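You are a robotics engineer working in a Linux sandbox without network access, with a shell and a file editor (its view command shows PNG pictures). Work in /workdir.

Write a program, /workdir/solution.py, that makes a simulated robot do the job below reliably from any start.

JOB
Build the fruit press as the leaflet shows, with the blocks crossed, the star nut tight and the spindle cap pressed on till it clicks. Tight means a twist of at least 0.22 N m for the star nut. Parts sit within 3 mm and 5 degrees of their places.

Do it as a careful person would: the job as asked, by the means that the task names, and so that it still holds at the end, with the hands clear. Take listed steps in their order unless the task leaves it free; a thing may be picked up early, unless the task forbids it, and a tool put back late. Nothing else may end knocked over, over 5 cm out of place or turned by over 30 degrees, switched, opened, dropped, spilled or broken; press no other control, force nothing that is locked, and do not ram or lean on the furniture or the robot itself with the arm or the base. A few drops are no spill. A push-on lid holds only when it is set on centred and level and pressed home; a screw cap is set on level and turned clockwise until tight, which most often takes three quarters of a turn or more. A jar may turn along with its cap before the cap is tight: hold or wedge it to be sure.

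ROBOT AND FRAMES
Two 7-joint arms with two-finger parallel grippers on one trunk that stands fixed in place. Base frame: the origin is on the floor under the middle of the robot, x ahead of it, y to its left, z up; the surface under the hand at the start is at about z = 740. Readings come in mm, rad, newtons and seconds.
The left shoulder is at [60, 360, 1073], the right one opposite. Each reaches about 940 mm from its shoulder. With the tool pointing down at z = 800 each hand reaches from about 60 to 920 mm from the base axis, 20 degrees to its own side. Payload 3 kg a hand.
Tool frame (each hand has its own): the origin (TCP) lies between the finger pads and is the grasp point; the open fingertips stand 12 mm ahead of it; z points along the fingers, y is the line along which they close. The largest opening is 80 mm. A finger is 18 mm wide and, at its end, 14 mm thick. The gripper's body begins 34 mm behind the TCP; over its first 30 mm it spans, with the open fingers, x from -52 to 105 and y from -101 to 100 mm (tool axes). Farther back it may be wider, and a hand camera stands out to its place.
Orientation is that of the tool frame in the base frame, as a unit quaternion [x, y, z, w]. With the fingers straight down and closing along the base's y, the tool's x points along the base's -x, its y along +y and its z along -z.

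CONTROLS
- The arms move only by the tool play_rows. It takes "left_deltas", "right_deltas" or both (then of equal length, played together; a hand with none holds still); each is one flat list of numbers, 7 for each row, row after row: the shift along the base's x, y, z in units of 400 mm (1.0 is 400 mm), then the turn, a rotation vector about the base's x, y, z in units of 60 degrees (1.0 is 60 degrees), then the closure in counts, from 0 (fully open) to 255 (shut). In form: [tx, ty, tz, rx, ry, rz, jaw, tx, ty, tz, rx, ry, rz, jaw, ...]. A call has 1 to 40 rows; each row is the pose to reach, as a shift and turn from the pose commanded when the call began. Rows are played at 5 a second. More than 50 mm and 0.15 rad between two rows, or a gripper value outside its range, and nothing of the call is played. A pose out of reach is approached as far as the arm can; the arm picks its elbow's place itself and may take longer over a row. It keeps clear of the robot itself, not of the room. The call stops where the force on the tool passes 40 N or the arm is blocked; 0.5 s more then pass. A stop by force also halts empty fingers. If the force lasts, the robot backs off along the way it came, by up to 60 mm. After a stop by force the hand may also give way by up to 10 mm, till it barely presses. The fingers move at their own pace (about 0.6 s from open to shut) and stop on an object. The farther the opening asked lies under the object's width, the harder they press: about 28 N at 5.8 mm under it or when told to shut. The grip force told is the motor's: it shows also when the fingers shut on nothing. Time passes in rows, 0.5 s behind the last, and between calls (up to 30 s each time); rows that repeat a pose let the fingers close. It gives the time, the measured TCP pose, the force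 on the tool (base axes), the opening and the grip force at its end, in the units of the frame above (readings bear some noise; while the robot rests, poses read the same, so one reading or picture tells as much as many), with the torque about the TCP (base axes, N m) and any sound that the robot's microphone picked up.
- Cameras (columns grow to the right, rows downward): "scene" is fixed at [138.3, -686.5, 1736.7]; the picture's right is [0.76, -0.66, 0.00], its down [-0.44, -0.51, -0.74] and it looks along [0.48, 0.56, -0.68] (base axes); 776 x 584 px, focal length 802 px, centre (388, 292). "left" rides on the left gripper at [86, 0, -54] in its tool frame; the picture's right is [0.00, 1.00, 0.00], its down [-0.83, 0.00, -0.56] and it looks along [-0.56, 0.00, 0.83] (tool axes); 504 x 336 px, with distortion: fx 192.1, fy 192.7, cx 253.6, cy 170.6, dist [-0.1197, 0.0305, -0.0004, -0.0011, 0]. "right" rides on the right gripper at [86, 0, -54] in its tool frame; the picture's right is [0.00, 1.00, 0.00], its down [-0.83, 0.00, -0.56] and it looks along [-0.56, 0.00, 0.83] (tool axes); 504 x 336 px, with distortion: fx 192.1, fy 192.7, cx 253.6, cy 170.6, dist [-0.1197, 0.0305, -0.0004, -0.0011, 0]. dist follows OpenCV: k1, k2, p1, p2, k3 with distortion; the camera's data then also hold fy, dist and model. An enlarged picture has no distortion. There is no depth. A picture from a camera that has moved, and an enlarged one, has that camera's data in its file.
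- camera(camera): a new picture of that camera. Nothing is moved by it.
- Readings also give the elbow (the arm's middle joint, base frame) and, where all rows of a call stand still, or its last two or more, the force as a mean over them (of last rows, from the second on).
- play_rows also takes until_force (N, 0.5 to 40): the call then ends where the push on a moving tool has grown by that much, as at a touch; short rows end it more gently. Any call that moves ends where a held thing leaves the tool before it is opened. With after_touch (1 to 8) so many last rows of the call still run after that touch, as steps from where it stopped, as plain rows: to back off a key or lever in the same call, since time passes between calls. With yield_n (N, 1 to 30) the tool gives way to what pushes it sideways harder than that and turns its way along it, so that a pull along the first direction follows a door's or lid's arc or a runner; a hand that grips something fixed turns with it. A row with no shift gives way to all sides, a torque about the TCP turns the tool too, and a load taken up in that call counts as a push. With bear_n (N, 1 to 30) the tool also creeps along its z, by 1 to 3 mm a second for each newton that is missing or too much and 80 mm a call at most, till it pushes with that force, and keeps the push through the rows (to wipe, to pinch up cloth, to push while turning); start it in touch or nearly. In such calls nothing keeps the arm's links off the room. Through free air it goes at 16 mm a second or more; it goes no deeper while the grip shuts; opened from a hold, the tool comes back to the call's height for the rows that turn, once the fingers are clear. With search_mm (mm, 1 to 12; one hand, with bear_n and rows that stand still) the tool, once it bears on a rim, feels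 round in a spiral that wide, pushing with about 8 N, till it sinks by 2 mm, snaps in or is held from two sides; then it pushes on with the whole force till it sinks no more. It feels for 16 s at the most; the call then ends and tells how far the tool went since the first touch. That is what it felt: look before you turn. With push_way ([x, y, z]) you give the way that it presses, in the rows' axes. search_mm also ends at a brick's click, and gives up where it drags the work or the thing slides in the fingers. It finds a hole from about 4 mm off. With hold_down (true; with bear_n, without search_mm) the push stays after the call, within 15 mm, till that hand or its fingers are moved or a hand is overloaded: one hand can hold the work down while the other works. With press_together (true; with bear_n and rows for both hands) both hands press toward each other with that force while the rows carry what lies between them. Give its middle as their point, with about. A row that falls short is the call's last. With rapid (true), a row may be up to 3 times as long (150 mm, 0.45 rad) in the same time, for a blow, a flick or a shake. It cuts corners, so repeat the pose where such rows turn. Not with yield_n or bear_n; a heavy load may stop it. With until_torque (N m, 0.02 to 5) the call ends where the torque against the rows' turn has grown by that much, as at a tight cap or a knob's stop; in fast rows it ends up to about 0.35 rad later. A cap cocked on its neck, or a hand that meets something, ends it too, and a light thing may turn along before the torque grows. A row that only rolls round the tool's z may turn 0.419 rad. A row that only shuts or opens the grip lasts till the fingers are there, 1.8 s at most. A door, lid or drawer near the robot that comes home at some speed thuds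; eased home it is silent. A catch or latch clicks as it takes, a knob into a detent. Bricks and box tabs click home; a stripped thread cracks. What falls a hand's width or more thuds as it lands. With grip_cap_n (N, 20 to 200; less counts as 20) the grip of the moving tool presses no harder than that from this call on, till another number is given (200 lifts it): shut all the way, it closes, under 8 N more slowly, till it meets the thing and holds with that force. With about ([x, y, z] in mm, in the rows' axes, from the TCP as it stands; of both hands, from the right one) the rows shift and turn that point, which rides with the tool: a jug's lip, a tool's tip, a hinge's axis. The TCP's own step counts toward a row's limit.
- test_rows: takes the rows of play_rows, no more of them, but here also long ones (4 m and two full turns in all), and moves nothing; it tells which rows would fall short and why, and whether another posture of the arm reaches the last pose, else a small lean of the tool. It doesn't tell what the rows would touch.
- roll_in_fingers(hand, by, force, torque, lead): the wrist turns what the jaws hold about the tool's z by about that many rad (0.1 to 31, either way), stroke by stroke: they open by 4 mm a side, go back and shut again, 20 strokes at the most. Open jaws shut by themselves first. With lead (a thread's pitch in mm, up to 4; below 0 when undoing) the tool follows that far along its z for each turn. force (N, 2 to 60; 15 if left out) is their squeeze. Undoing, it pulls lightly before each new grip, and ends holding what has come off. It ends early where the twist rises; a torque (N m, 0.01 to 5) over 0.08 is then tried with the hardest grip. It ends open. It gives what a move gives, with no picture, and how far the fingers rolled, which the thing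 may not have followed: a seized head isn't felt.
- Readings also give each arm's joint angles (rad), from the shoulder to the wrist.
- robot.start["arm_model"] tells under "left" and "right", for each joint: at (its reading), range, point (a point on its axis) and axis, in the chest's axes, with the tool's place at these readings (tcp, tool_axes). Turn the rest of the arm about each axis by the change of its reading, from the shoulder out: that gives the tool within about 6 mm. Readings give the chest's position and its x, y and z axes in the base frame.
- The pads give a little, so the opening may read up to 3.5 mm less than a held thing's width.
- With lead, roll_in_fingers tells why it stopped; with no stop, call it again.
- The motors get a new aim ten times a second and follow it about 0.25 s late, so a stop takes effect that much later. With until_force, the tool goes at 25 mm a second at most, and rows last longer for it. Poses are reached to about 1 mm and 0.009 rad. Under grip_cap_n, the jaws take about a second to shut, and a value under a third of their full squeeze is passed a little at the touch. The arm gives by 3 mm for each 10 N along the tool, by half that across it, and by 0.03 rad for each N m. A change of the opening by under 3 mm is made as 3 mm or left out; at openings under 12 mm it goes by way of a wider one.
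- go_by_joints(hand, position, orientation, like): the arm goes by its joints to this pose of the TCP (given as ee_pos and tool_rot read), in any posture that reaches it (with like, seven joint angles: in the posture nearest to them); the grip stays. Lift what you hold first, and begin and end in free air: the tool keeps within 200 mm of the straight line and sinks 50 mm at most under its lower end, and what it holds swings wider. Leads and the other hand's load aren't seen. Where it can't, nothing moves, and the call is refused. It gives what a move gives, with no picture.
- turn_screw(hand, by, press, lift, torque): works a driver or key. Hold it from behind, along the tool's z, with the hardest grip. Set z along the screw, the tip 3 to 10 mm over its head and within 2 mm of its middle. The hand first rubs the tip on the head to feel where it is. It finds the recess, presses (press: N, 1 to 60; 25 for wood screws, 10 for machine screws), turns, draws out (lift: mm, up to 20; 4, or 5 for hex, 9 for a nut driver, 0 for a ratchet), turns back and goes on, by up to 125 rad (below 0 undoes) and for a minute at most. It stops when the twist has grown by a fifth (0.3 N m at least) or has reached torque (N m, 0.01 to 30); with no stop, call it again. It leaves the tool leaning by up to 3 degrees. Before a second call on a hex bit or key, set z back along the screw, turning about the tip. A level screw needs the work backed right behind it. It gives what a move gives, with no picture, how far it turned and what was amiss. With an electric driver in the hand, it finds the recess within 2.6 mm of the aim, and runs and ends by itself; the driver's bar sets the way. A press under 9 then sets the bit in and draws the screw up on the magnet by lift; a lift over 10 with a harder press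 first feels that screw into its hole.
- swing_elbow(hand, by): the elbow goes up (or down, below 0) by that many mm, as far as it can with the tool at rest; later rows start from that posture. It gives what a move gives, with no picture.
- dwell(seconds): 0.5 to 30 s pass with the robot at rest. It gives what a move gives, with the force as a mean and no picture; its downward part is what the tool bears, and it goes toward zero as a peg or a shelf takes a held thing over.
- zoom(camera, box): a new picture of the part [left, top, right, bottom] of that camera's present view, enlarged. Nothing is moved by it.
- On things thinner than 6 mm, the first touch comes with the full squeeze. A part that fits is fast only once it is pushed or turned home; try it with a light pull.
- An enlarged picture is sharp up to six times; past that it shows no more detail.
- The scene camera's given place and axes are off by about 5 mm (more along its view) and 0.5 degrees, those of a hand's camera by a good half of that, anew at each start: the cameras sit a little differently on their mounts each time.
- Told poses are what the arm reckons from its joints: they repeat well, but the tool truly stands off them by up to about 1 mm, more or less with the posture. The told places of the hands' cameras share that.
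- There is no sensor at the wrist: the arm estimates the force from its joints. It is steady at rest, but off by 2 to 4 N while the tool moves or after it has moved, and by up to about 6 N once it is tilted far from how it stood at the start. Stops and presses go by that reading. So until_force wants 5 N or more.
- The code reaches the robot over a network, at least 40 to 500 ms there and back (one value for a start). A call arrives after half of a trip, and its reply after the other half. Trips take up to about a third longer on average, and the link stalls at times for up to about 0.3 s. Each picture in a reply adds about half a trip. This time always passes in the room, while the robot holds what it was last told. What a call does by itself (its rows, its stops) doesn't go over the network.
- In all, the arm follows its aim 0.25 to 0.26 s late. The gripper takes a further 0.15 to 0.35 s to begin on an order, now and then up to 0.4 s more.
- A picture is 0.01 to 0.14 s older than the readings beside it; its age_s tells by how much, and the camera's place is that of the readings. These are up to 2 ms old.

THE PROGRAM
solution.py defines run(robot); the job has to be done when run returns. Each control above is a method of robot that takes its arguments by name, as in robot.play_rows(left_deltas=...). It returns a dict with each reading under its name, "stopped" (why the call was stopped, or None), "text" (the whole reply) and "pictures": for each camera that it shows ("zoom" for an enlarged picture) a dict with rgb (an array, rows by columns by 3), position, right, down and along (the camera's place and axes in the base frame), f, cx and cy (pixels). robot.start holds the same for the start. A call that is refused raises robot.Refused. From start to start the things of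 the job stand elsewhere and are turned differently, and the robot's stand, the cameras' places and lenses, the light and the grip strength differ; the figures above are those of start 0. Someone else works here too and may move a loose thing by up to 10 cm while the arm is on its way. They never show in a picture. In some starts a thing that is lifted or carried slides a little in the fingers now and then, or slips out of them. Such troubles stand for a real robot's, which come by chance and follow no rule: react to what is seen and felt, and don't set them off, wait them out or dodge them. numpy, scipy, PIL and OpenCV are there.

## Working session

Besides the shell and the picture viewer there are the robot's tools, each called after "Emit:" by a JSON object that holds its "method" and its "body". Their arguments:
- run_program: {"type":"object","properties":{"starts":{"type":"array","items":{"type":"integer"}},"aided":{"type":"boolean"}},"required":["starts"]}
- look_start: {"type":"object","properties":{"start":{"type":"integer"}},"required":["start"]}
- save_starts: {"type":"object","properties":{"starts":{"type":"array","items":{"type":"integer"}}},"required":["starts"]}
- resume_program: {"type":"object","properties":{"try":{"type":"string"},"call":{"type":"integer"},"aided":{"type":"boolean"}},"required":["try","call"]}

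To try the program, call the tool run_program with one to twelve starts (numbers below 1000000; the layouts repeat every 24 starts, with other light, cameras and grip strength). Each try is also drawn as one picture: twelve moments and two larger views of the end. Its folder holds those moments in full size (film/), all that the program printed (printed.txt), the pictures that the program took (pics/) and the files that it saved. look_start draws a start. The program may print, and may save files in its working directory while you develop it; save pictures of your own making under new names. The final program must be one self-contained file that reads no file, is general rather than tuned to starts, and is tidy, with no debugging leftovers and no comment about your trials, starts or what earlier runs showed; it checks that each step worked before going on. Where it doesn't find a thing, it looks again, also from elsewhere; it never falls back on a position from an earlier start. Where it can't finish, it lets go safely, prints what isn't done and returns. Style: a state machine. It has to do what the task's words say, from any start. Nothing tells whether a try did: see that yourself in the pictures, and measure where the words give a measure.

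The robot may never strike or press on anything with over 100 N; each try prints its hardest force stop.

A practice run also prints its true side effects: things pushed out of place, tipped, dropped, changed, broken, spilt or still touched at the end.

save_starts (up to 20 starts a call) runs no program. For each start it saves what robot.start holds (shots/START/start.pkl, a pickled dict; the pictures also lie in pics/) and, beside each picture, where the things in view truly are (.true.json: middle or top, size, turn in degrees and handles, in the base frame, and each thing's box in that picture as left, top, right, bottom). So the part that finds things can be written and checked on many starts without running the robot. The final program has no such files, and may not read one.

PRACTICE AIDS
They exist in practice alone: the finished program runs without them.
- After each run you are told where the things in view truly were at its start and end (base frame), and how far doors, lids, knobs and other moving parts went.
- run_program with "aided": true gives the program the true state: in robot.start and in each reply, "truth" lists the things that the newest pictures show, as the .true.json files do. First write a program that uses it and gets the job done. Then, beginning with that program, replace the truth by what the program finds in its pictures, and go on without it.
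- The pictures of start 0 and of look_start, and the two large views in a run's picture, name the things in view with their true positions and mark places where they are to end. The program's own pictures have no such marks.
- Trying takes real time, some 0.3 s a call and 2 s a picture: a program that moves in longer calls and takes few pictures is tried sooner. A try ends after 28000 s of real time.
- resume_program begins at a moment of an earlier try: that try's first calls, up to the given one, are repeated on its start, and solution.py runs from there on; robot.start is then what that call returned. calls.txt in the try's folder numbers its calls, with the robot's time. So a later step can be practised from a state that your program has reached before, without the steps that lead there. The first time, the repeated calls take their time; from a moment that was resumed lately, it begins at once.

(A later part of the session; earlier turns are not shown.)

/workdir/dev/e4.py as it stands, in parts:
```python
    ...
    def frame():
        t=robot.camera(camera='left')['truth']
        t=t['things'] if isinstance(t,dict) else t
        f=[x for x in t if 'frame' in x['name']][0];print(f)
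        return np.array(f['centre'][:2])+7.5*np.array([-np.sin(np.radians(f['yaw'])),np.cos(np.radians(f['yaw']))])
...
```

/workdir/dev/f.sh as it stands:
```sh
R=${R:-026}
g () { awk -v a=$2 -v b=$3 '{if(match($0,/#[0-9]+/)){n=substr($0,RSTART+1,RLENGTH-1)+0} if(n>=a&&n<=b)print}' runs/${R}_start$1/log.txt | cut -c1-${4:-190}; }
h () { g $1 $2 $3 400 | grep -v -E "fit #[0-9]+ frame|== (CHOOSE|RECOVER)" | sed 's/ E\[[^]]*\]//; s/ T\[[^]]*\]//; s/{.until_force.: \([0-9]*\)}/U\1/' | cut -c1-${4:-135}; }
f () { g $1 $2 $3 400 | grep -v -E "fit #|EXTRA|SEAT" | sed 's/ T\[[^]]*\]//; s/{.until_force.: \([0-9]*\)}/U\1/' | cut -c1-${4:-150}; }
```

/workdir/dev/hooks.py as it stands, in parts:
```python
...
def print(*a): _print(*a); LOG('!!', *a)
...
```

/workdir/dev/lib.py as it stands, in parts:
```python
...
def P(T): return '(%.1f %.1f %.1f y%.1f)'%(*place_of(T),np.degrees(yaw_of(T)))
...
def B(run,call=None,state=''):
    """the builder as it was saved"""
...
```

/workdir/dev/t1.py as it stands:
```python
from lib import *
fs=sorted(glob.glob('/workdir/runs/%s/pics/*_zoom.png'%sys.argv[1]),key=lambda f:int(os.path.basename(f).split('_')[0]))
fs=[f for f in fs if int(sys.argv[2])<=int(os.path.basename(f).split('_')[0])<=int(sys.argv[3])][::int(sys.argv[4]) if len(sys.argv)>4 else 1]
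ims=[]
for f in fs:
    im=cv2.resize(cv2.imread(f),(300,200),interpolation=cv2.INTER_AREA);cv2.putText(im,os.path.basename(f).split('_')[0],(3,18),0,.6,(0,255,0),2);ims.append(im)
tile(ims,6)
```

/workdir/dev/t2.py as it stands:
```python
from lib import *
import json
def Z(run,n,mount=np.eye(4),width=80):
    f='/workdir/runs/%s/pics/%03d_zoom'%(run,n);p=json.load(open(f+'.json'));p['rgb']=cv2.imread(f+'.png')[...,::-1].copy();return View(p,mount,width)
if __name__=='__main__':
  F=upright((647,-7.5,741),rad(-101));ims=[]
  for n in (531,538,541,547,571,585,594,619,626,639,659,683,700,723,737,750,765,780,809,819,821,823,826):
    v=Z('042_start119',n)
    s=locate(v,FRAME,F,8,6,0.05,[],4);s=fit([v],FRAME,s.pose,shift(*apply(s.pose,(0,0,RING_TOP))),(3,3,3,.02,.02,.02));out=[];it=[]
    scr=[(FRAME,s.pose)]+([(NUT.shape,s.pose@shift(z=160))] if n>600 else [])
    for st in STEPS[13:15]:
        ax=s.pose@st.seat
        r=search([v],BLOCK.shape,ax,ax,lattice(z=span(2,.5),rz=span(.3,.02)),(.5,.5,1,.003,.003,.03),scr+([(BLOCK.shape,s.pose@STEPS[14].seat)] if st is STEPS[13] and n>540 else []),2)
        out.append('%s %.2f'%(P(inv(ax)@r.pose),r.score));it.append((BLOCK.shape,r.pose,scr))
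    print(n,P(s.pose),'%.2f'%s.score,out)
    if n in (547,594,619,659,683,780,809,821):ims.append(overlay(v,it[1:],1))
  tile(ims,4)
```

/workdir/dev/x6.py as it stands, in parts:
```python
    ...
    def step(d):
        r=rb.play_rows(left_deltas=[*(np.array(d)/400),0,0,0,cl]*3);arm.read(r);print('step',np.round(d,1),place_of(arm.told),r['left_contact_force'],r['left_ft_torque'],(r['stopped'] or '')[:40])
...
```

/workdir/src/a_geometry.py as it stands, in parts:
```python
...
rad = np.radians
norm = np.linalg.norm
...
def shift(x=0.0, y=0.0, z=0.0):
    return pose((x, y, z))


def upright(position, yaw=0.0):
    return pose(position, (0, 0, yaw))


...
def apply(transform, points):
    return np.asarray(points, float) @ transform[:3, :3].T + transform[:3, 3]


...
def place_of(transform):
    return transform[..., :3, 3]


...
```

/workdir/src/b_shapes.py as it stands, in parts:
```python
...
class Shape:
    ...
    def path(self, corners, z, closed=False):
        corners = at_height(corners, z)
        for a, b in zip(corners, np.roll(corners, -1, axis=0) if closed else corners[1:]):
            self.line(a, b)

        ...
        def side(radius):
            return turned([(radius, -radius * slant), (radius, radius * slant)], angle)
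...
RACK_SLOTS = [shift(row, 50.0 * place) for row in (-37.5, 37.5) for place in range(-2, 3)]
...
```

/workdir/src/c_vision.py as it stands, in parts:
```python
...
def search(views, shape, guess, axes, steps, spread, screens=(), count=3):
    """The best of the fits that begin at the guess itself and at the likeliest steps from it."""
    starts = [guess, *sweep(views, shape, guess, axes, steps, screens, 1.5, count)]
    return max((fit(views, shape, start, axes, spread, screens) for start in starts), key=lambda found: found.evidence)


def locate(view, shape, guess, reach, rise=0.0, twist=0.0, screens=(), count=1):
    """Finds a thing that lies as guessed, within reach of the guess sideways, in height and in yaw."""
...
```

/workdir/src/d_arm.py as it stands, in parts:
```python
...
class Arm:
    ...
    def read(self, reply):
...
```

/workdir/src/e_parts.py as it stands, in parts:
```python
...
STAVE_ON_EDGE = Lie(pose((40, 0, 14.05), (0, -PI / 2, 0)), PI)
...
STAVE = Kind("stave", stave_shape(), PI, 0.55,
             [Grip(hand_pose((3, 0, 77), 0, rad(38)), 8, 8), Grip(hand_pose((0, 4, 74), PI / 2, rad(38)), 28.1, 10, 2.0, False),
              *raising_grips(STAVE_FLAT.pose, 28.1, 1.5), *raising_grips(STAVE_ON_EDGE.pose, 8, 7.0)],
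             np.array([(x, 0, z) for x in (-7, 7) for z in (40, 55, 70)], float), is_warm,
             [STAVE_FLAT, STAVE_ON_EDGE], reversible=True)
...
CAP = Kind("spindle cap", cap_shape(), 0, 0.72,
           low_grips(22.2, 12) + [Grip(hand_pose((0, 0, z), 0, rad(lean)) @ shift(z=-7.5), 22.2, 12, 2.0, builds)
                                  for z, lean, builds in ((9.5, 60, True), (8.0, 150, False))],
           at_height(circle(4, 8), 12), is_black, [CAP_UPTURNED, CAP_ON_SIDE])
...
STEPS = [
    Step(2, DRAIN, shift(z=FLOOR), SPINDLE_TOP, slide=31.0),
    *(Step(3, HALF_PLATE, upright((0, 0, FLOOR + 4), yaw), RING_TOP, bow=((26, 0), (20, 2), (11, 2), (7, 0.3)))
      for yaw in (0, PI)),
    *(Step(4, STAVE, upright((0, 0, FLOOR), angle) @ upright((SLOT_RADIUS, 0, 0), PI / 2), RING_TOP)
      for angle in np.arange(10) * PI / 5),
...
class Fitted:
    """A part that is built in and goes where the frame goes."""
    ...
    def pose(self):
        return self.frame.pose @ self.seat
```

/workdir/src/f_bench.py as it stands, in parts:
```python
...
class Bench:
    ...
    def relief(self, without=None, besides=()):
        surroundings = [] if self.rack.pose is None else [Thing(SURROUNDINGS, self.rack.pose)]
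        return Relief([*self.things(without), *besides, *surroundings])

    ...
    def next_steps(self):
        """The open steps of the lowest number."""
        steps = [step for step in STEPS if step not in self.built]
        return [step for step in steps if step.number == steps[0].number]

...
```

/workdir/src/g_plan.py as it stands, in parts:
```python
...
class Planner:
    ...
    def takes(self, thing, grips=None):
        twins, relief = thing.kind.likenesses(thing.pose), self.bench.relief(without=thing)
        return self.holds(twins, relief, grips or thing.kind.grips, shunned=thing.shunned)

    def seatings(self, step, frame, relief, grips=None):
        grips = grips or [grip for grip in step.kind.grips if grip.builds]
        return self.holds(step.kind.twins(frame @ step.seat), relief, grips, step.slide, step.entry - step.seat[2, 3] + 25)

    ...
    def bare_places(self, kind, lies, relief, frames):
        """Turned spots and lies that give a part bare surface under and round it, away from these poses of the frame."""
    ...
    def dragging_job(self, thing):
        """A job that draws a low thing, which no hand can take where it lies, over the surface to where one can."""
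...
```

View /workdir/dev/m.png

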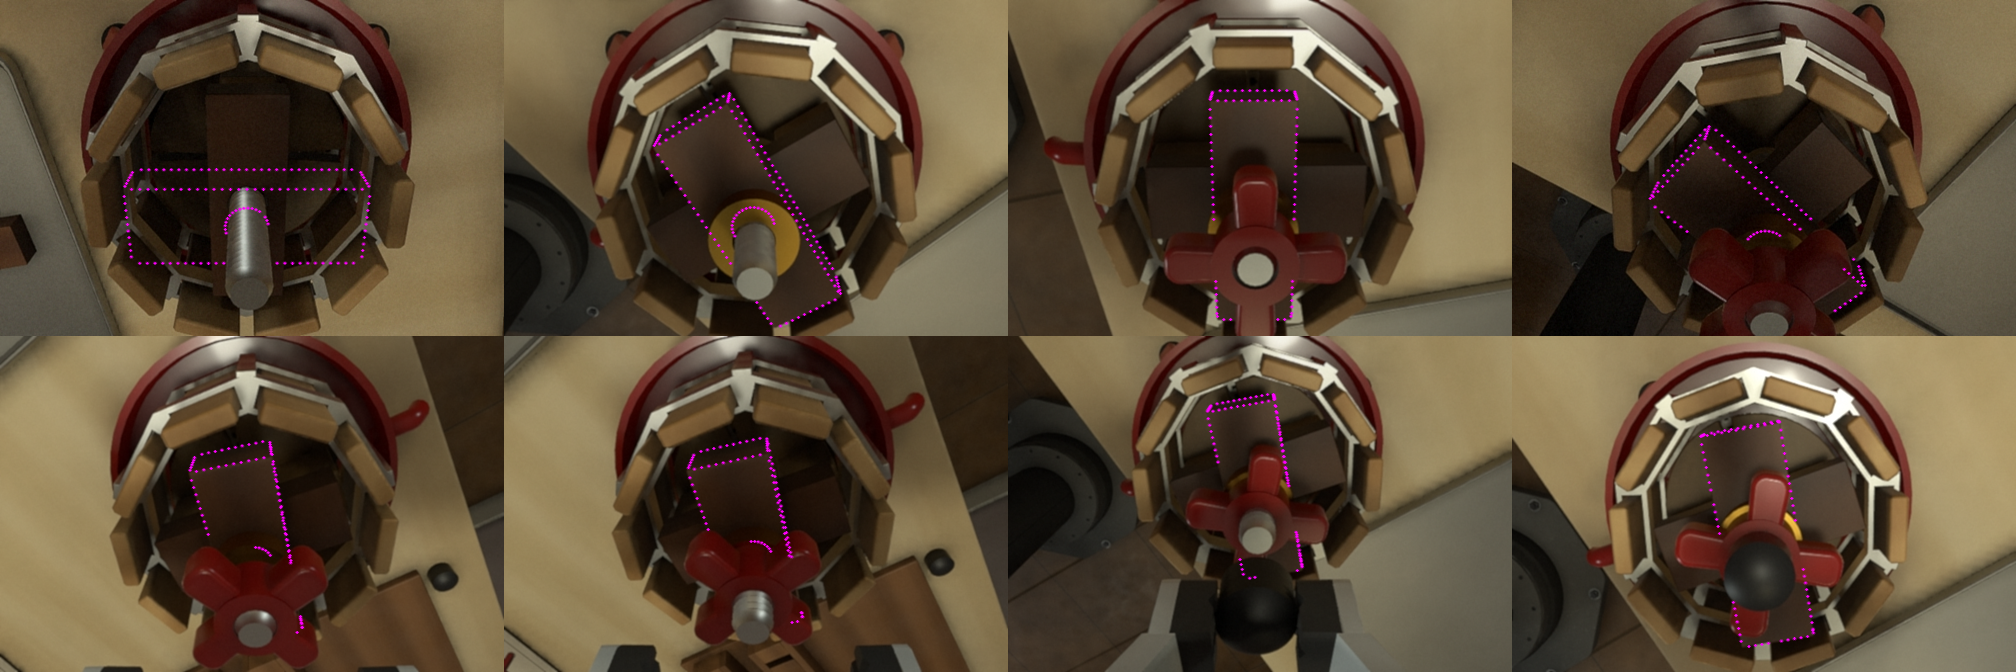

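```bash
cd /workdir; awk '{printf "%s %.1f %s; ", $1, $2-p, substr($4,1,4); p=$2; if($4=="zoom")print ""}' runs/042_start119/calls.txt | tail -24 | head -14; echo; for d in runs/041_* runs/040_* runs/039_*; do python - $d <<'E'
import sys,re
L=open(sys.argv[1]+'/log.txt').read()
T=re.findall(r'== TIGHTEN.*?(?=\n== )',L,re.S)
o=[]
for t in T[:-1]:
    for l in t.split('\n'):
        if 'until_torque' in l and not l.rstrip().endswith(']'): o.append((re.search(r'#\d+',l)[0],l.split('] ')[-1][:60],re.search(r'F\[[^]]*\] T\[[^]]*\]',l)[0]))
if o: print(sys.argv[1][5:],o)
E
done; R=041; . dev/f.sh; g 116 799 852 230 | grep -v "fit #" | cut -c1-230 | head -48
```

```text
551 2.6 play; 552 0.1 zoom; 
553 1.3 play; 554 1.6 play; 555 1.6 play; 556 1.8 play; 557 2.4 play; 558 2.0 play; 559 0.1 zoom; 
560 2.8 play; 561 0.1 zoom; 
562 2.6 play; 563 1.8 play; 564 1.6 play; 565 1.1 play; 566 1.4 play; 567 0.1 zoom; 
568 1.7 play; 569 2.8 go_b; 570 2.1 play; 571 2.0 play; 572 1.8 play; 573 0.1 zoom; 
574 2.1 play; 575 1.8 play; 576 1.0 play; 577 5.1 play; 578 3.1 play; 579 1.8 play; 580 1.1 play; 581 2.4 play; 582 2.4 play; 583 2.2 play; 584 2.2 play; 585 2.2 play; 586 0.1 zoom; 
587 2.0 play; 588 1.6 play; 589 1.1 play; 590 2.9 play; 591 1.2 play; 592 1.2 play; 593 1.2 play; 594 1.2 play; 595 1.2 play; 596 1.2 play; 597 1.2 play; 598 1.2 play; 599 1.2 play; 600 1.3 play; 601 1.6 play; 602 1.0 play; 603 2.2 play; 604 2.1 play; 605 0.1 zoom; 
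606 1.9 play; 607 1.0 play; 608 1.0 play; 609 1.0 play; 610 1.8 play; 611 1.0 play; 612 4.4 play; 613 1.2 play; 614 1.2 play; 615 1.2 play; 616 1.2 play; 617 1.3 play; 618 1.2 play; 619 1.2 play; 620 1.2 play; 621 1.2 play; 622 1.2 play; 623 1.6 play; 624 2.1 play; 625 2.6 go_b; 626 2.2 play; 627 2.2 play; 628 2.1 play; 629 0.1 zoom; 
630 1.9 play; 631 1.0 play; 632 1.0 play; 633 1.6 play; 634 1.0 play; 635 3.8 play; 636 3.0 play; 637 1.6 play; 638 1.1 play; 639 2.4 play; 640 1.7 swin; 641 2.4 play; 642 2.2 play; 643 2.2 play; 644 2.2 play; 645 0.1 zoom; 
646 1.9 play; 647 2.0 play; 648 1.0 play; 649 3.4 play; 650 3.5 play; 651 1.2 play; 652 1.3 play; 653 1.2 play; 654 1.2 play; 655 1.2 play; 656 1.2 play; 657 1.2 play; 658 1.2 play; 659 1.3 play; 660 1.2 play; 661 1.4 play; 662 1.0 play; 663 2.4 play; 664 2.5 play; 665 2.2 play; 666 2.2 play; 667 2.2 play; 668 0.1 zoom; 
669 1.9 play; 670 1.6 play; 671 1.0 play; 672 3.4 play; 673 5.0 play; 674 2.1 play; 675 1.0 play; 676 2.4 play; 677 2.4 play; 678 2.3 play; 679 2.2 play; 680 2.2 play; 681 0.1 zoom; 
682 1.9 play; 683 2.1 play; 684 1.0 play; 685 5.1 play; 686 3.0 play; 687 1.8 play; 688 1.1 play; 689 2.4 play; 690 2.4 play; 691 2.2 play; 692 2.2 play; 693 2.2 play; 694 0.1 zoom; 
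695 1.9 play; 696 1.7 play; 697 1.0 play; 698 8.6 play; 699 10.6 play; 700 9.4 play; 701 2.5 play; 702 1.0 play; 703 2.4 play; 704 2.4 play; 705 2.3 play; 706 2.2 play; 707 2.2 play; 708 0.1 zoom; 
709 1.9 play; 710 1.7 play; 711 1.0 play; 712 9.4 play; 713 9.8 play; 714 11.4 play; 715 2.5 play; 716 1.0 play; 717 2.5 play; 718 2.4 play; 719 2.2 play; 720 2.2 play; 721 2.2 play; 722 0.1 zoom; 

041_start100 [('#640', 'row 5 (right hand): the torque grew by the amount asked; th ', 'F[-1.9, 0.5, 0.5] T[-0.25, -0.16, 0.26]')]
041_start96 [('#595', 'row 14 (right hand): the torque grew by the amount asked; t ', 'F[-2.4, 0.6, 0.5] T[0.01, -0.17, -0.05]'), ('#672', 'row 15 (right hand): the torque grew by the amount asked; t ', 'F[0.6, -0.4, 1.5] T[0.21, -0.02, 0.11]'), ('#711', 'row 19 (left hand): the torque grew by the amount asked; th ', 'F[3.6, -1.8, -0.8] T[-0.03, 0.3, 0.21]')]
041_start97 [('#625', 'row 14 (left hand): the torque grew by the amount asked; th ', 'F[1.9, -0.3, 0.1] T[0.38, 0.14, 0.1]')]
041_start99 [('#688', 'row 10 (right hand): the torque grew by the amount asked; t ', 'F[-0.7, -0.5, 1.2] T[0.07, -0.15, 0.02]')]
040_start84 [('#756', 'row 11 (right hand): the torque grew by the amount asked; t ', 'F[1.4, -0.3, 1.8] T[0.1, 0.5, 0.27]')]
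040_start86 [('#729', 'row 12 (right hand): the torque grew by the amount asked; t ', 'F[-0.6, 1.9, 0.4] T[-0.16, -0.15, 0.12]'), ('#772', 'row 8 (left hand): the torque grew by the amount asked; the ', 'F[-3.0, 1.2, 1.6] T[-0.56, -0.6, 0.11]')]
040_start87 [('#700', 'row 6 (right hand): the torque grew by the amount asked; th ', 'F[-1.9, 1.1, 1.5] T[-0.07, -0.06, 0.19]'), ('#735', 'row 5 (right hand): the torque grew by the amount asked; th ', 'F[-2.0, 0.4, 1.2] T[0.0, -0.08, 0.1]')]
040_start89 [('#731', 'row 5 (right hand): the torque grew by the amount asked; th ', 'F[0.8, -0.3, 2.3] T[0.21, -0.04, 0.2]')]
040_start91 [('#681', 'row 13 (right hand): the torque grew by the amount asked; t ', 'F[-0.9, 0.6, 1.5] T[-0.07, -0.07, 0.19]')]
040_start92 [('#786', 'row 11 (right hand): the torque grew by the amount asked; t ', 'F[1.2, 2.3, 1.0] T[-0.21, -0.08, 0.17]')]
040_start93 [('#640', 'row 8 (right hand): the torque grew by the amount asked; th ', 'F[1.3, 0.1, 1.9] T[-0.14, -0.13, 0.21]'), ('#729', 'row 28 (left hand): the torque grew by the amount asked; th ', 'F[2.1, 2.2, 3.3] T[-0.03, 0.43, 0.08]'), ('#752', 'row 16 (left hand): the torque grew by the amount asked; th ', 'F[-1.6, -0.6, 3.3] T[-0.14, -0.14, 0.18]')]
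040_start94 [('#579', 'row 4 (right hand): the torque grew by the amount asked; th ', 'F[-1.6, 1.2, 1.2] T[0.06, -0.23, 0.22]'), ('#640', 'row 7 (right hand): the torque grew by the amount asked; th ', 'F[0.2, 1.4, 1.1] T[-0.07, -0.15, 0.19]'), ('#676', 'row 14 (left hand): the torque grew by the amount asked; th ', 'F[-0.9, 0.4, 1.1] T[-0.45, -0.63, 0.3]')]
040_start95 [('#743', 'row 14 (right hand): the torque grew by the amount asked; t ', 'F[1.6, -0.2, 0.2] T[-0.02, 0.27, 0.24]'), ('#765', 'row 11 (right hand): the torque grew by the amount asked; t ', 'F[0.3, 1.1, 0.6] T[-0.07, 0.28, 0.34]'), ('#787', 'row 13 (right hand): the torque grew by the amount asked; t ', 'F[0.8, 0.4, 0.3] T[-0.1, 0.24, 0.31]')]
039_start73 [('#904', 'row 27 (left hand): the torque grew by the amount asked; th ', 'F[1.2, 0.4, 0.2] T[-0.13, -0.24, -0.12]')]
039_start75 [('#565', 'row 10 (right hand): the torque grew by the amount asked; t ', 'F[0.2, 0.8, 0.0] T[-0.02, 0.14, 0.2]')]
039_start77 [('#666', 'row 6 (right hand): the torque grew by the amount asked; th ', 'F[-0.6, -1.0, 2.8] T[0.11, 0.1, 0.14]')]
039_start80 [('#654', 'row 8 (left hand): the torque grew by the amount asked; the ', 'F[1.5, -0.9, 1.1] T[0.0, -0.11, 0.0]'), ('#676', 'row 5 (right hand): the torque grew by the amount asked; th ', 'F[-0.4, -0.1, 1.8] T[0.18, -0.12, 0.27]'), ('#736', 'row 9 (right hand): the torque grew by the amount asked; th ', 'F[0.5, -1.5, 0.8] T[0.22, -0.13, 0.24]'), ('#770', 'row 40 (right hand): the torque grew by the amount asked; t ', 'F[-0.5, -1.1, 1.6] T[0.46, -0.3, 0.23]'), ('#789', 'row 23 (right hand): the torque grew by the amount asked; t ', 'F[-1.1, -1.1, -0.3] T[0.27, -0.25, 0.36]'), ('#810', 'row 25 (right hand): the torque grew by the amount asked; t ', 'F[1.6, -1.3, -0.2] T[0.29, -0.1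, 0.32]')]
039_start81 [('#1077', 'row 36 (right hand): the torque grew by the amount asked; t ', 'F[-1.3, 2.1, 1.4] T[0.0, -0.37, -0.26]')]
039_start85 [('#1041', 'row 12 (right hand): the torque grew by the amount asked; t ', 'F[0.9, 0.3, 1.8] T[0.14, -0.53, 0.2]')]
  #799 t1754 r rows 3  -> [640.9, 24.3, 914.7] F[0.3, -0.7, -0.3] T[0.14, 0.06, -0.08] w60.2 g0 E[ 213 -135 1254] Q[ 1.2  0.8 -0.8  1.6  0.6  1.1  1.2]  
== CHOOSE #799 t1754 cpu302
== TIGHTEN #799 t1754 cpu302
  #800 t1755 r rows 2  -> [640.8, 24.5, 943.6] F[-0.4, 0.0, -2.0] T[0.03, -0.04, -0.13] w60.2 g0 E[ 209 -142 1265] Q[ 1.2  0.7 -0.8  1.5  0.6  1.1  1.2]  
  #801 t1758 r rows 9  -> [641.5, 24.4, 944.8] F[-0.7, -0.5, -0.5] T[0.06, -0.09, -0.11] w60.2 g0 E[ 221 -162 1277] Q[ 1.1  0.7 -0.6  1.6  0.4  1.1  0.3]  
  #802 t1760 r rows 9  -> [640.3, 24.7, 947.4] F[0.7, -0.2, -1.7] T[-0.04, 0.06, -0.1] w60.2 g0 E[ 232 -181 1286] Q[ 1.   0.6 -0.5  1.6  0.3  1.  -0.7]  
  #803 t1763 r rows 8  -> [640.8, 24.6, 947.2] F[0.1, 0.1, 0.1] T[0.01, -0.02, -0.13] w60.2 g0 E[ 242 -196 1289] Q[ 0.8  0.6 -0.3  1.6  0.2  1.  -1.5]  
  #804 t1765 r rows 8  -> [641.1, 24.6, 949.3] F[0.9, -0.1, -0.7] T[-0.09, 0.05, -0.12] w60.2 g0 E[ 251 -212 1293] Q[ 0.7  0.6 -0.2  1.6  0.1  1.  -2.3]  
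  #805 t1768 r rows 8  -> [641.0, 24.5, 949.7] F[-0.2, -0.4, -1.2] T[0.06, -0.05, -0.11] w60.2 g0 E[ 260 -225 1293] Q[ 0.6  0.6 -0.   1.6  0.   1.  -3.2]  
   SEAT star nut 0.7965116279069767 (-0.0 -0.0 158.6|0.0 -0.0 171.5) (0.0 0.0 0.1|0.0 0.0 -0.5)
  #807 t1770 r rows 5  -> [640.7, 24.0, 915.5] F[-0.2, 0.5, 0.5] T[-0.06, -0.04, -0.1] w60.2 g0 E[ 267 -222 1284] Q[ 0.6  0.6 -0.   1.6  0.   0.9 -3.2]  
  #808 t1773 r rows 3  -> [640.9, 24.3, 915.8] F[-0.5, 0.1, 0.3] T[-0.03, -0.1, -0.14] w35.3 g43 E[ 267 -222 1284] Q[ 0.6  0.6 -0.   1.6  0.   0.9 -3.2]  
  #809 t1774 r rows 2  -> [640.9, 24.3, 915.8] F[-0.8, -0.2, 2.6] T[-0.03, -0.1, -0.15] w35.3 g44 E[ 267 -222 1284] Q[ 0.6  0.6 -0.   1.6  0.   0.9 -3.2]  
  #810 t1784 r rows 40 {'until_torque': 0.3} -> [641.0, 24.3, 915.3] F[-2.2, -3.5, 4.5] T[0.49, -0.15, -0.1] w35.0 g42 E[ 249 -191 1280] Q[ 0.8  0.6 -0.3  1.6  0.2  1.  -1.7]  
  #811 t1793 r rows 40 {'until_torque': 0.3} -> [640.7, 24.3, 914.8] F[1.8, 0.3, 2.3] T[-0.37, 0.33, -0.09] w35.0 g42 E[ 228 -159 1268] Q[ 1.   0.7 -0.6  1.6  0.4  1.  -0.2]  
  #812 t1802 r rows 40 {'until_torque': 0.3} -> [640.6, 24.2, 914.4] F[4.9, 0.4, -0.5] T[0.42, -0.34, 0.06] w35.0 g42 E[ 209 -130 1250] Q[ 1.2  0.8 -0.8  1.6  0.6  1.1  1.2]  
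  #813 t1804 r rows 3  -> [640.7, 24.2, 914.4] F[-0.5, -0.9, -0.2] T[0.02, -0.11, -0.12] w59.8 g0 E[ 209 -130 1250] Q[ 1.2  0.8 -0.8  1.6  0.6  1.1  1.2]  
== CHOOSE #813 t1804 cpu302
== TIGHTEN #813 t1804 cpu302
  #814 t1806 r rows 2  -> [640.9, 24.5, 942.2] F[-0.5, -1.6, -1.4] T[0.23, -0.17, -0.15] w59.8 g0 E[ 205 -136 1261] Q[ 1.2  0.8 -0.8  1.5  0.6  1.1  1.2]  
  #815 t1809 r rows 9  -> [640.5, 24.7, 942.7] F[0.7, -1.1, -1.0] T[0.16, -0.02, -0.08] w59.8 g0 E[ 218 -157 1274] Q[ 1.1  0.7 -0.7  1.6  0.5  1.1  0.3]  
  #816 t1811 r rows 9  -> [641.8, 23.8, 945.7] F[-1.0, -1.2, -1.5] T[0.04, -0.18, -0.05] w59.8 g0 E[ 231 -177 1283] Q[ 1.   0.6 -0.5  1.6  0.3  1.  -0.7]  
  #817 t1814 r rows 8  -> [640.7, 24.3, 946.5] F[0.2, -0.6, -1.1] T[0.03, -0.04, -0.14] w59.8 g0 E[ 240 -194 1289] Q[ 0.9  0.6 -0.3  1.6  0.2  1.  -1.5]  
  #818 t1816 r rows 8  -> [640.9, 24.3, 947.8] F[-0.5, 0.0, -0.3] T[-0.02, -0.11, -0.08] w59.8 g0 E[ 250 -210 1292] Q[ 0.7  0.6 -0.2  1.6  0.1  1.  -2.3]  
  #819 t1819 r rows 8  -> [640.9, 24.7, 949.2] F[0.0, -1.4, -0.7] T[0.1, -0.12, -0.09] w59.8 g0 E[ 258 -223 1294] Q[ 0.6  0.6 -0.   1.6  0.   1.  -3.2]  
   SEAT star nut 0.774390243902439 (-0.0 -0.0 157.2|-0.0 -0.0 -98.2) (0.0 0.0 0.1|-0.0 0.0 -0.4)
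  #821 t1821 r rows 5  -> [640.6, 24.2, 913.1] F[0.6, -0.4, 0.5] T[-0.05, 0.02, -0.08] w59.8 g0 E[ 267 -218 1282] Q[ 0.6  0.6 -0.   1.6  0.   0.9 -3.2]  
  #822 t1823 r rows 2  -> [641.0, 25.2, 914.5] F[-0.4, -0.9, -1.2] T[0.13, -0.02, -0.04] w59.8 g0 E[ 267 -218 1282] Q[ 0.6  0.6 -0.   1.6  0.   0.9 -3.2]  
  #823 t1824 r rows 2  -> [641.1, 23.4, 914.4] F[-0.3, -0.5, -0.6] T[0.11, -0.08, -0.1] w59.8 g0 E[ 265 -216 1283] Q[ 0.6  0.6 -0.1  1.6  0.1  0.9 -3.2]  
  #824 t1825 r rows 2  -> [641.0, 24.9, 913.3] F[-0.3, -0.4, -0.5] T[-0.01, -0.07, -0.17] w59.8 g0 E[ 265 -215 1282] Q[ 0.6  0.6 -0.1  1.6  0.   0.9 -3.2]  
  #825 t1828 r rows 3  -> [640.6, 24.4, 913.5] F[-1.4, -1.4, 0.6] T[0.09, -0.01, -0.14] w35.3 g44 E[ 264 -215 1282] Q[ 0.6  0.6 -0.1  1.6  0.   0.9 -3.2]  
  #826 t1829 r rows 2  -> [640.6, 24.4, 913.5] F[1.5, 0.5, -0.7] T[-0.25, 0.44, -0.13] w35.3 g45 E[ 264 -215 1283] Q[ 0.6  0.6 -0.1  1.6  0.   0.9 -3.2]  
  #827 t1838 r rows 40 {'until_torque': 0.3} -> [640.7, 24.4, 913.0] F[-5.3, -4.6, 3.5] T[0.12, -0.47, -0.26] w35.3 g44 E[ 248 -188 1278] Q[ 0.8  0.6 -0.3  1.6  0.2  1.  -1.7]  
  #828 t1849 r rows 40 {'until_torque': 0.3} -> [641.0, 24.3, 912.5] F[-2.7, -3.7, -0.1] T[0.46, -0.46, -0.05] w35.3 g43 E[ 228 -156 1265] Q[ 1.1  0.7 -0.6  1.6  0.5  1.  -0.2]  
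  #829 t1858 r rows 40 {'until_torque': 0.3} -> [641.0, 24.3, 912.0] F[0.1, 1.7, -1.2] T[0.55, -0.33, -0.03] w35.3 g43 E[ 208 -126 1247] Q[ 1.2  0.8 -0.8  1.6  0.7  1.1  1.2]  
  #830 t1860 r rows 3  -> [640.9, 24.3, 912.0] F[-0.7, -0.4, -0.5] T[0.05, -0.09, -0.14] w59.1 g0 E[ 208 -126 1247] Q[ 1.2  0.8 -0.8  1.6  0.7  1.1  1.2]  
== CHOOSE #830 t1860 cpu303
== TIGHTEN #830 t1860 cpu303
  #831 t1862 r rows 2  -> [641.2, 24.2, 940.2] F[0.5, -0.9, -0.9] T[0.05, 0.14, -0.12] w59.1 g0 E[ 204 -133 1258] Q[ 1.2  0.8 -0.9  1.5  0.6  1.1  1.2]  
  #832 t1864 r rows 9  -> [641.5, 24.4, 942.0] F[0.1, -0.8, -0.2] T[0.07, -0.15, -0.13] w59.1 g0 E[ 217 -153 1271] Q[ 1.1  0.7 -0.7  1.5  0.5  1.1  0.3]  
  #833 t1867 r rows 9  -> [640.6, 24.2, 943.2] F[-0.4, -2.1, -0.9] T[0.14, -0.06, -0.12] w59.1 g0 E[ 229 -174 1282] Q[ 1.   0.6 -0.5  1.6  0.4  1.  -0.7]  
  #834 t1870 r rows 8  -> [641.5, 24.2, 945.1] F[-0.3, 0.1, -0.2] T[-0.09, -0.03, -0.2] w59.1 g0 E[ 238 -189 1286] Q[ 0.9  0.6 -0.4  1.6  0.2  1.  -1.5]  
  #835 t1872 r rows 8  -> [641.3, 24.0, 946.5] F[0.0, 0.0, -0.6] T[-0.07, 0.04, -0.07] w59.1 g0 E[ 247 -204 1291] Q[ 0.8  0.6 -0.2  1.6  0.2  1.  -2.4]  
  #836 t1874 r rows 8  -> [641.3, 24.5, 947.3] F[0.0, -0.3, -1.2] T[-0.01, -0.16, -0.07] w59.1 g0 E[ 256 -218 1292] Q[ 0.7  0.6 -0.1  1.6  0.1  1.  -3.2]  
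   SEAT star nut 0.7828571428571428 (-0.0 -0.0 155.9|0.0 0.0 -7.9) (-0.0 0.0 0.2|0.0 -0.0 -0.3)
  #838 t1877 r rows 5  -> [640.7, 24.2, 913.0] F[0.4, 0.7, -0.8] T[-0.03, 0.02, -0.06] w59.1 g0 E[ 264 -215 1283] Q[ 0.6  0.6 -0.1  1.6  0.1  0.9 -3.2]  
  #839 t1879 r rows 2  -> [642.5, 24.0, 912.8] F[-0.1, 0.8, -1.3] T[-0.1, 0.02, -0.11] w59.1 g0 E[ 265 -214 1281] Q[ 0.6  0.6 -0.1  1.6  0.1  0.9 -3.2]  
  #840 t1880 r rows 2  -> [641.2, 23.8, 912.7] F[0.1, -0.3, -1.1] T[-0.02, 0.08, -0.13] w59.1 g0 E[ 264 -214 1282] Q[ 0.6  0.6 -0.1  1.6  0.1  0.9 -3.2]  
```

```bash
cd /workdir/dev; export OMP_NUM_THREADS=1 OPENBLAS_NUM_THREADS=1; ls ../runs/042_start111/pics/*.png | tail -14 | xargs -n1 basename | tr '\n' ' '; echo; ls ../runs/042_start107/pics/*.png | wc -l; python t1.py 042_start107 640 1200 2; cp m.png m2.png; cat > t3.py <<'E'
from t2 import *
ns=sorted(int(os.path.basename(f).split('_')[0]) for f in glob.glob('/workdir/runs/042_start111/pics/*_zoom.png'))[-3:]
for n in sorted(int(os.path.basename(f).split('_')[0]) for f in glob.glob('/workdir/runs/042_start111/pics/*_zoom.png'))[-12:]:
    v=Z('042_start111',n)
    if v.focal<600: continue
    g=v.image.sum(2);g=cv2.GaussianBlur(g,(0,0),4);y,x=np.unravel_index(np.argmin(g[100:236,180:324]),(136,144));x+=180;y+=100
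    d=v.camera[:3,:3]@np.array([(x-v.centre[0])/v.focal,(y-v.centre[1])/v.focal,1]);p=place_of(v.camera)+d*(752-v.camera[2,3])/d[2]
    s=locate(v,CAP.shape,shift(p[0],p[1],740.5),10,1,0,[],4);print(n,p,P(s.pose),s.score)
E
python t3.py
```

```text
951_zoom.png 956_zoom.png 959_zoom.png 962_zoom.png 968_zoom.png 970_zoom.png 975_zoom.png 977_zoom.png 982_zoom.png 984_zoom.png 987_zoom.png 990_zoom.png 993_zoom.png 998_zoom.png 
298
```

View /workdir/dev/m2.png

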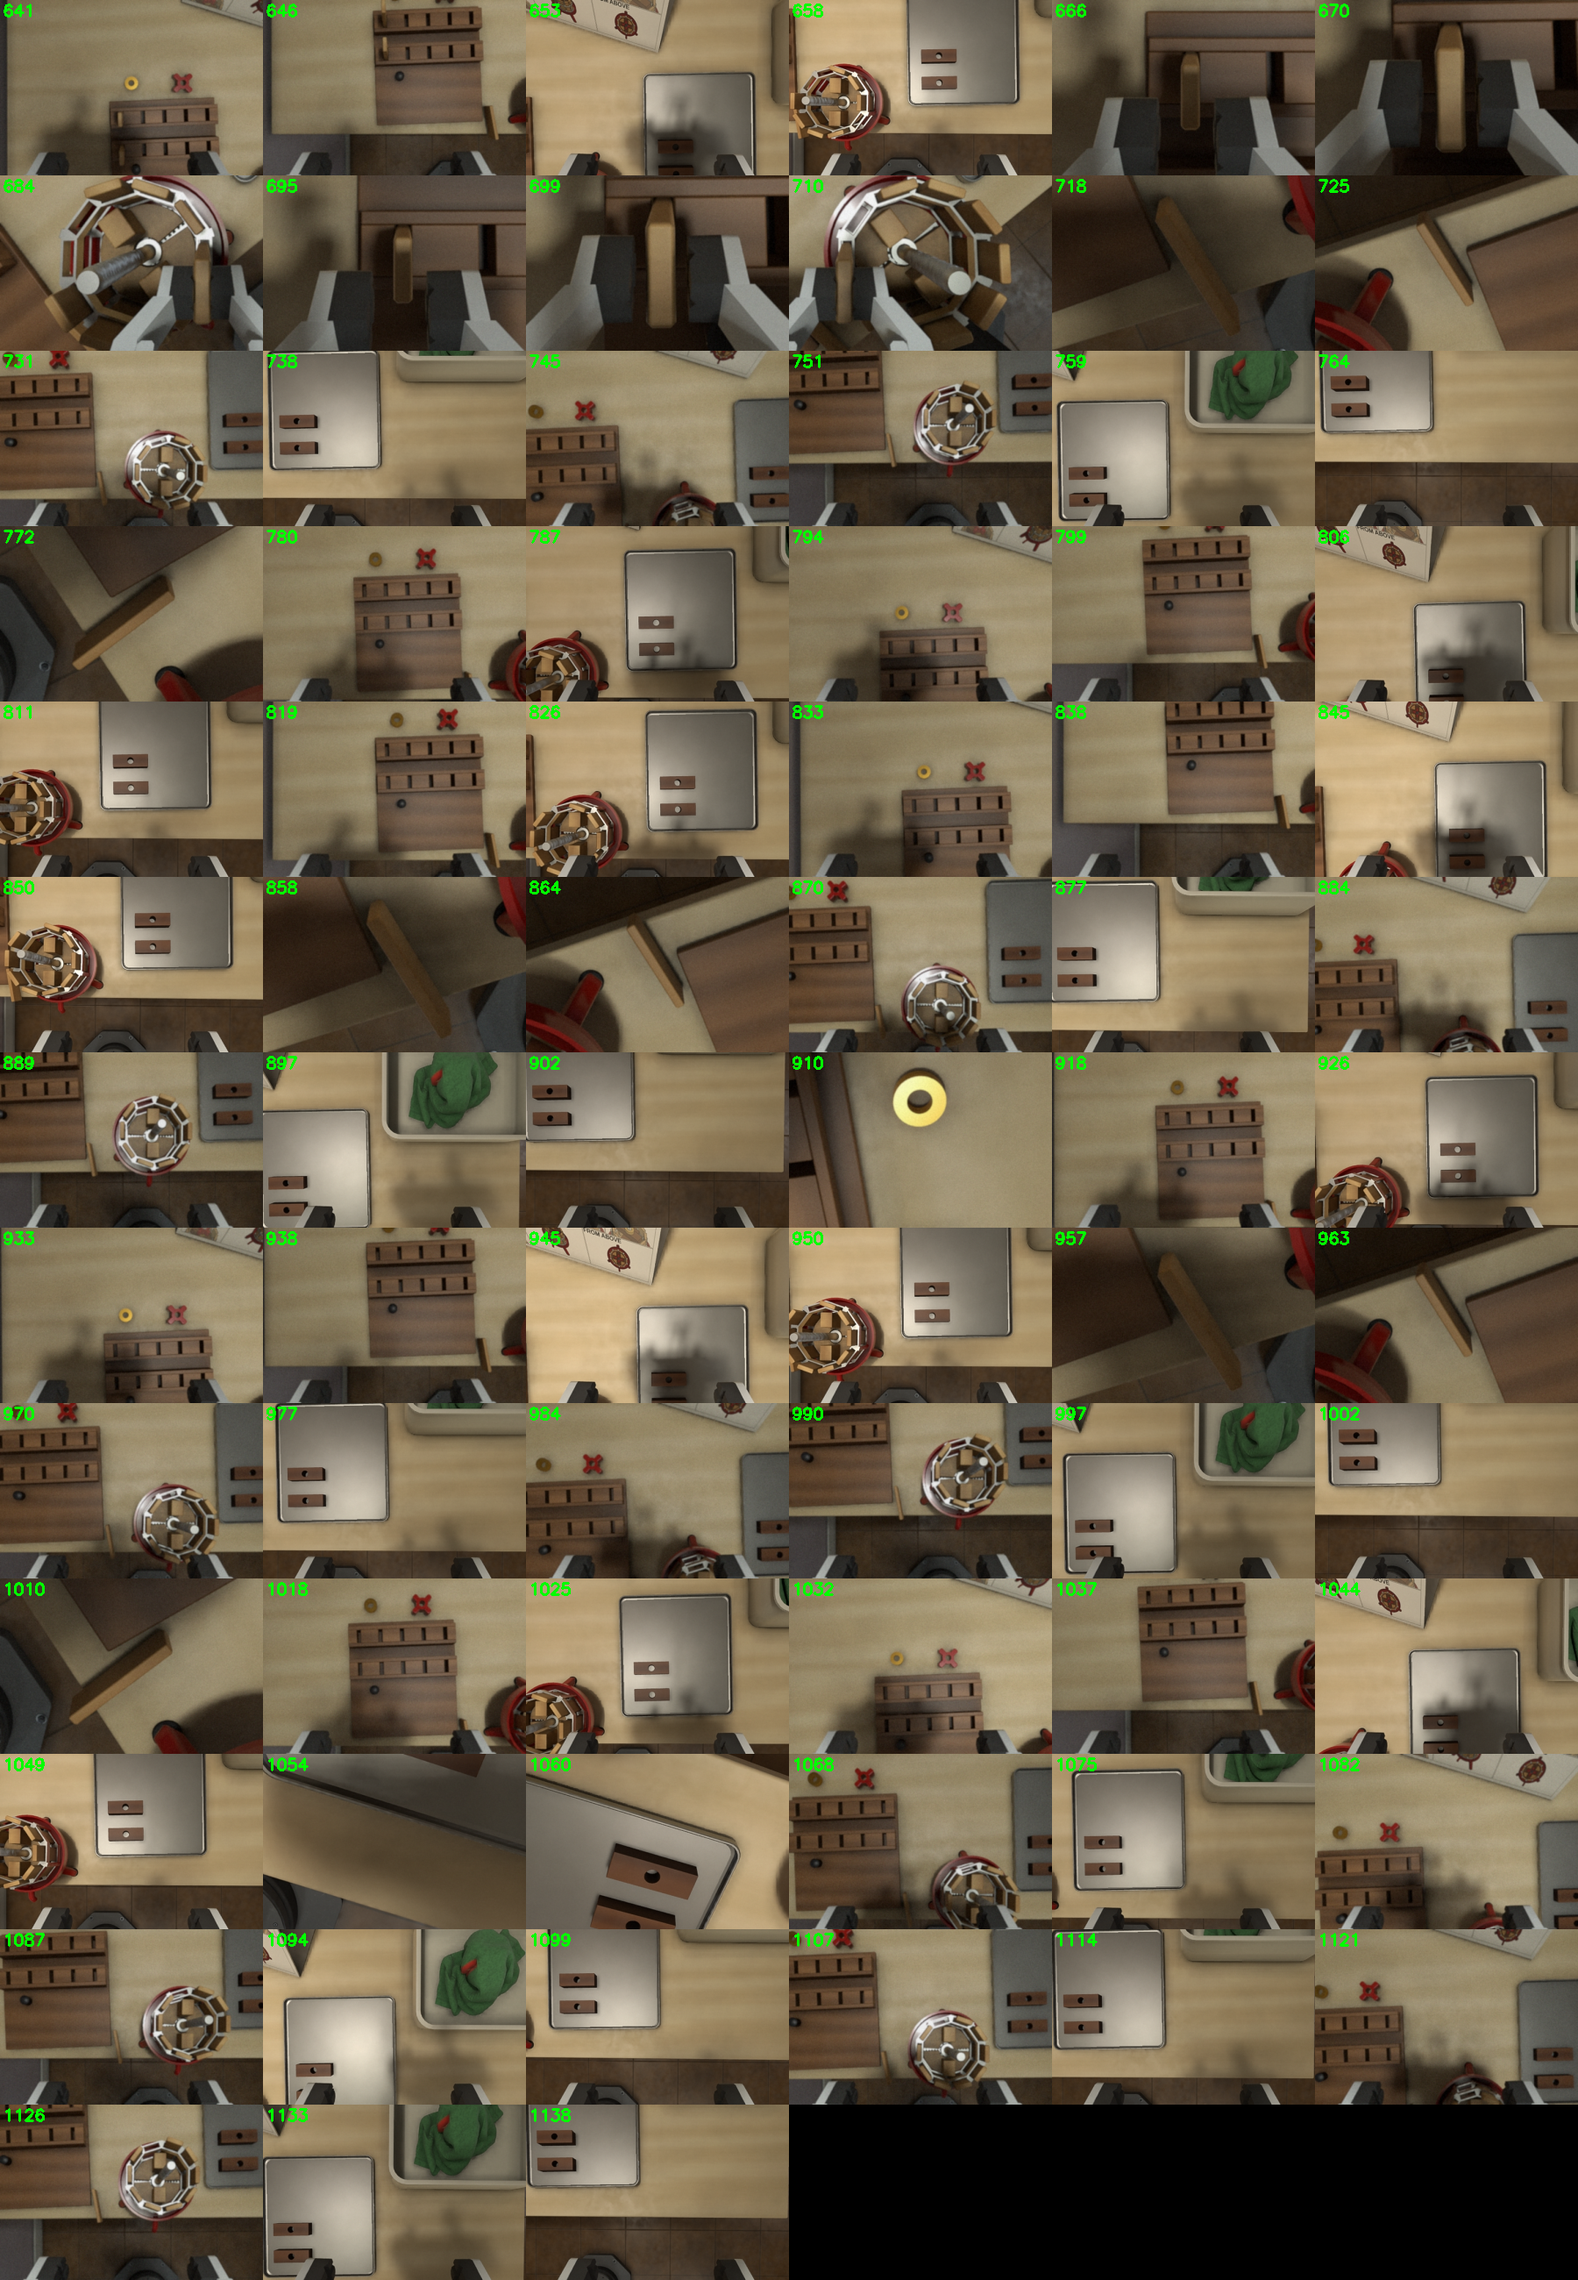

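```bash
cd /workdir/dev; export OMP_NUM_THREADS=1 OPENBLAS_NUM_THREADS=1; sed -i 's/if v.focal<600: continue/if v.focal<300: continue/' t3.py; python t3.py; cat > t4.py <<'E'
from t2 import *
def scene():
    fs=sorted(glob.glob('/workdir/runs/040_start83/st/*_choose.pkl'))
    for f in fs[::-1]:
        b=B('040_start83/',int(os.path.basename(f)[:4]),'choose')
        if len(b.bench.built)==12:break
    bench=b.bench;print(P(bench.frame.pose),P(bench.rack.pose),bench.front)
    bench.frame.pose=upright((602,54,741),rad(-91))
    bench.rack.pose=shift(*(np.array([754,343.5,750])-apply(bench.rack.pose,np.mean([place_of(s) for s in RACK_SLOTS],0)))*(1,1,0))@bench.rack.pose
    print(P(bench.rack.pose),bench.front)
    miss=min((s for s in STEPS if s.kind is STAVE),key=lambda s:norm(place_of(bench.frame.pose@s.seat)[:2]-(656,70)))
    for s in STEPS:
        if s.kind is STAVE: bench.built[s]=Fitted(STAVE,bench.frame,s.seat)
    del bench.built[miss]
    th=[t for t in bench.loose if t.kind is STAVE][0]
    v=[Z('042_start107',n) for n in (718,725,772)]
    best=max((locate(v[1],STAVE.shape,upright((556,190,740.5),y)@STAVE_ON_EDGE.pose,8,0,.15,[],4) for y in rad([21,-21,159,-159,111,69])),key=lambda s:s.evidence)
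    th.pose=shift(*(np.array([556,190,754.5])-apply(best.pose,(0,0,40))))@best.pose;th.examined=True;print(P(th.pose),th.pose[:3,2],best.score)
    return b,th
if __name__=='__main__':
    b,th=scene();bench=b.bench;pl=b.planner;kind=STAVE
    steps=bench.next_steps();rel=bench.relief();gi=lambda g:(kind.grips+kind.shifting_grips).index(g)
    print('seatings',[(h.arm.side[0],gi(h.grip),round(float(h.cost),1)) for s in steps for h in pl.seatings(s,bench.frame.pose,rel)])
    print('takes',[(h.arm.side[0],gi(h.grip),round(float(h.cost),1)) for h in pl.takes(th,kind.grips+kind.shifting_grips)])
    print('spots',len(list(pl.bare_places(kind,kind.lies[:1],bench.relief(without=th),[bench.frame.pose]))))
    for nm,f in (('next',pl.next_job),('drag',lambda:pl.dragging_job(th))):
        t=time.time();j=f();print(nm,j and (j.arm.side,gi(j.grip) if j.path is None else 'drag',P(j.target),j.step and j.step.number,round(float(j.cost),1),P(j.start@j.grip.tool)),'%.1fs'%(time.time()-t))
E
python t4.py; sed -n '/def examine/,/def pick/p' ../src/h_builder.py; sed -n '/def pick/,/arm.opening = min/p' ../src/h_builder.py; grep -n "SPINDLE_TOP\b.*=\|RING_TOP.*=" ../src/b_shapes.py | head -3; sed -n '/^def hand_skin/,/^$/p' ../src/*.py
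```

```text
1029 [794.38 478.78 752.  ] (782.7 488.7 740.4 y0.0) 0.21978021978021978
1031 [628.13  68.32 752.  ] (640.2 62.6 740.5 y-0.0) 0.31868131868131866
1036 [637.97 -26.9  752.  ] (636.2 -32.6 740.5 y0.0) 0.46153846153846156
1038 [ 804.8  -317.07  752.  ] (814.2 -309.0 740.4 y-0.0) 0.34065934065934067
1043 [814.44 491.71 752.  ] (814.6 481.7 740.5 y0.0) 0.4222222222222222
1045 [756.24 251.01 752.  ] (760.0 238.6 740.4 y0.0) 0.4725274725274725
1048 [709.61 492.48 752.  ] (707.4 493.6 740.5 y0.0) 0.16483516483516483
1050 [654.07  68.91 752.  ] (650.3 71.0 740.4 y0.0) 0.40217391304347827
1055 [ 880.86 -175.12  752.  ] (892.6 -184.7 740.5 y-0.0) 0.32967032967032966
1057 [ 915.21 -428.74  752.  ] (925.8 -441.4 740.6 y-0.0) 0.46153846153846156
1060 [590.84 -15.08 752.  ] (588.0 -20.1 740.1 y-0.0) 0.7142857142857143
1062 [ 712.76 -320.37  752.  ] (701.5 -313.2 740.5 y-0.0) 0.4725274725274725
(615.0 24.4 739.8 y-96.3) (754.8 341.7 750.0 y2.0) 536.3880439463271
(754.0 343.5 750.0 y2.0) 535.5571699020727
(595.4 196.8 754.5 y9.8) [-0.99 -0.17  0.  ] 0.6758620689655173
seatings [('r', 0, 0.9), ('l', 0, 1.1)]
takes []
spots 926
next None 0.2s
drag None 10.4s
    def examine(self):
        """Looks from three sides at a thing that may be tipped, or gone."""
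        bench, thing = self.bench, self.suspect
        arm, shape, views = min(self.arms.values(), key=lambda arm: norm(thing.middle - arm.shoulder)), thing.kind.shape, []
        self.take_turn(arm)
        bounds = np.vstack([apply(thing.pose, shape.bounds) + margin for margin in (-30, 30)])
        for turn in rad([-180, -100, 0]):
            self.travel(arm, arm.vantage(thing.middle, arm.bearing(thing.middle) + arm.sense * turn, rad(8), 320))
            views.append(arm.look(bounds))
        guesses = [thing, Thing(CAP, bench.best_lie(thing, views, 15).pose)] if thing.kind is CAP else [thing]
        sighting = max((pinpoint(views, shape, guess.pose, 0.0 if guess.is_round else 0.2, bench.screens(thing.middle, without=thing))
                        for guess in guesses), key=lambda found: found.evidence)
        if sighting.score + sighting.closure < 0.9:
            raise Trouble(f"the {thing.kind.name} is not there", missing=thing)
        thing.pose, thing.doubtful, thing.examined = sighting.pose, False, True
        bench.bed(thing)
        return State.CHOOSE

    def pick(self):
    def pick(self):
        job = self.job
        arm, thing, grip = job.arm, job.thing, job.grip
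        planned, on_board = thing.pose, thing.kind is STAVE and thing.pose[2, 3] > TABLE + 5 and abs(thing.pose[2, 2]) > 0.999
        rises = (0, 0, 0) if on_board else (3 if thing.examined else 10, 2, 1)
        self.take_turn(arm)
        arm.opening = min(grip.width + grip.slack, FULL_OPENING)
118:FLOOR, RING_TOP, SPINDLE_TOP = 59.5, 113.5, 186.3
119:LOWER_RING_TOP, SLOT_RADIUS, PAN_RADIUS, FOOT_RADIUS = 69.3, 56.67, 80.75, 85.0
132:        shape.path(slot, RING_TOP, closed=True)
def hand_skin(width):
    return np.vstack([BODY_SKIN, *(apply(finger, FINGER_SKIN) for finger in fingers_at(width))])
```

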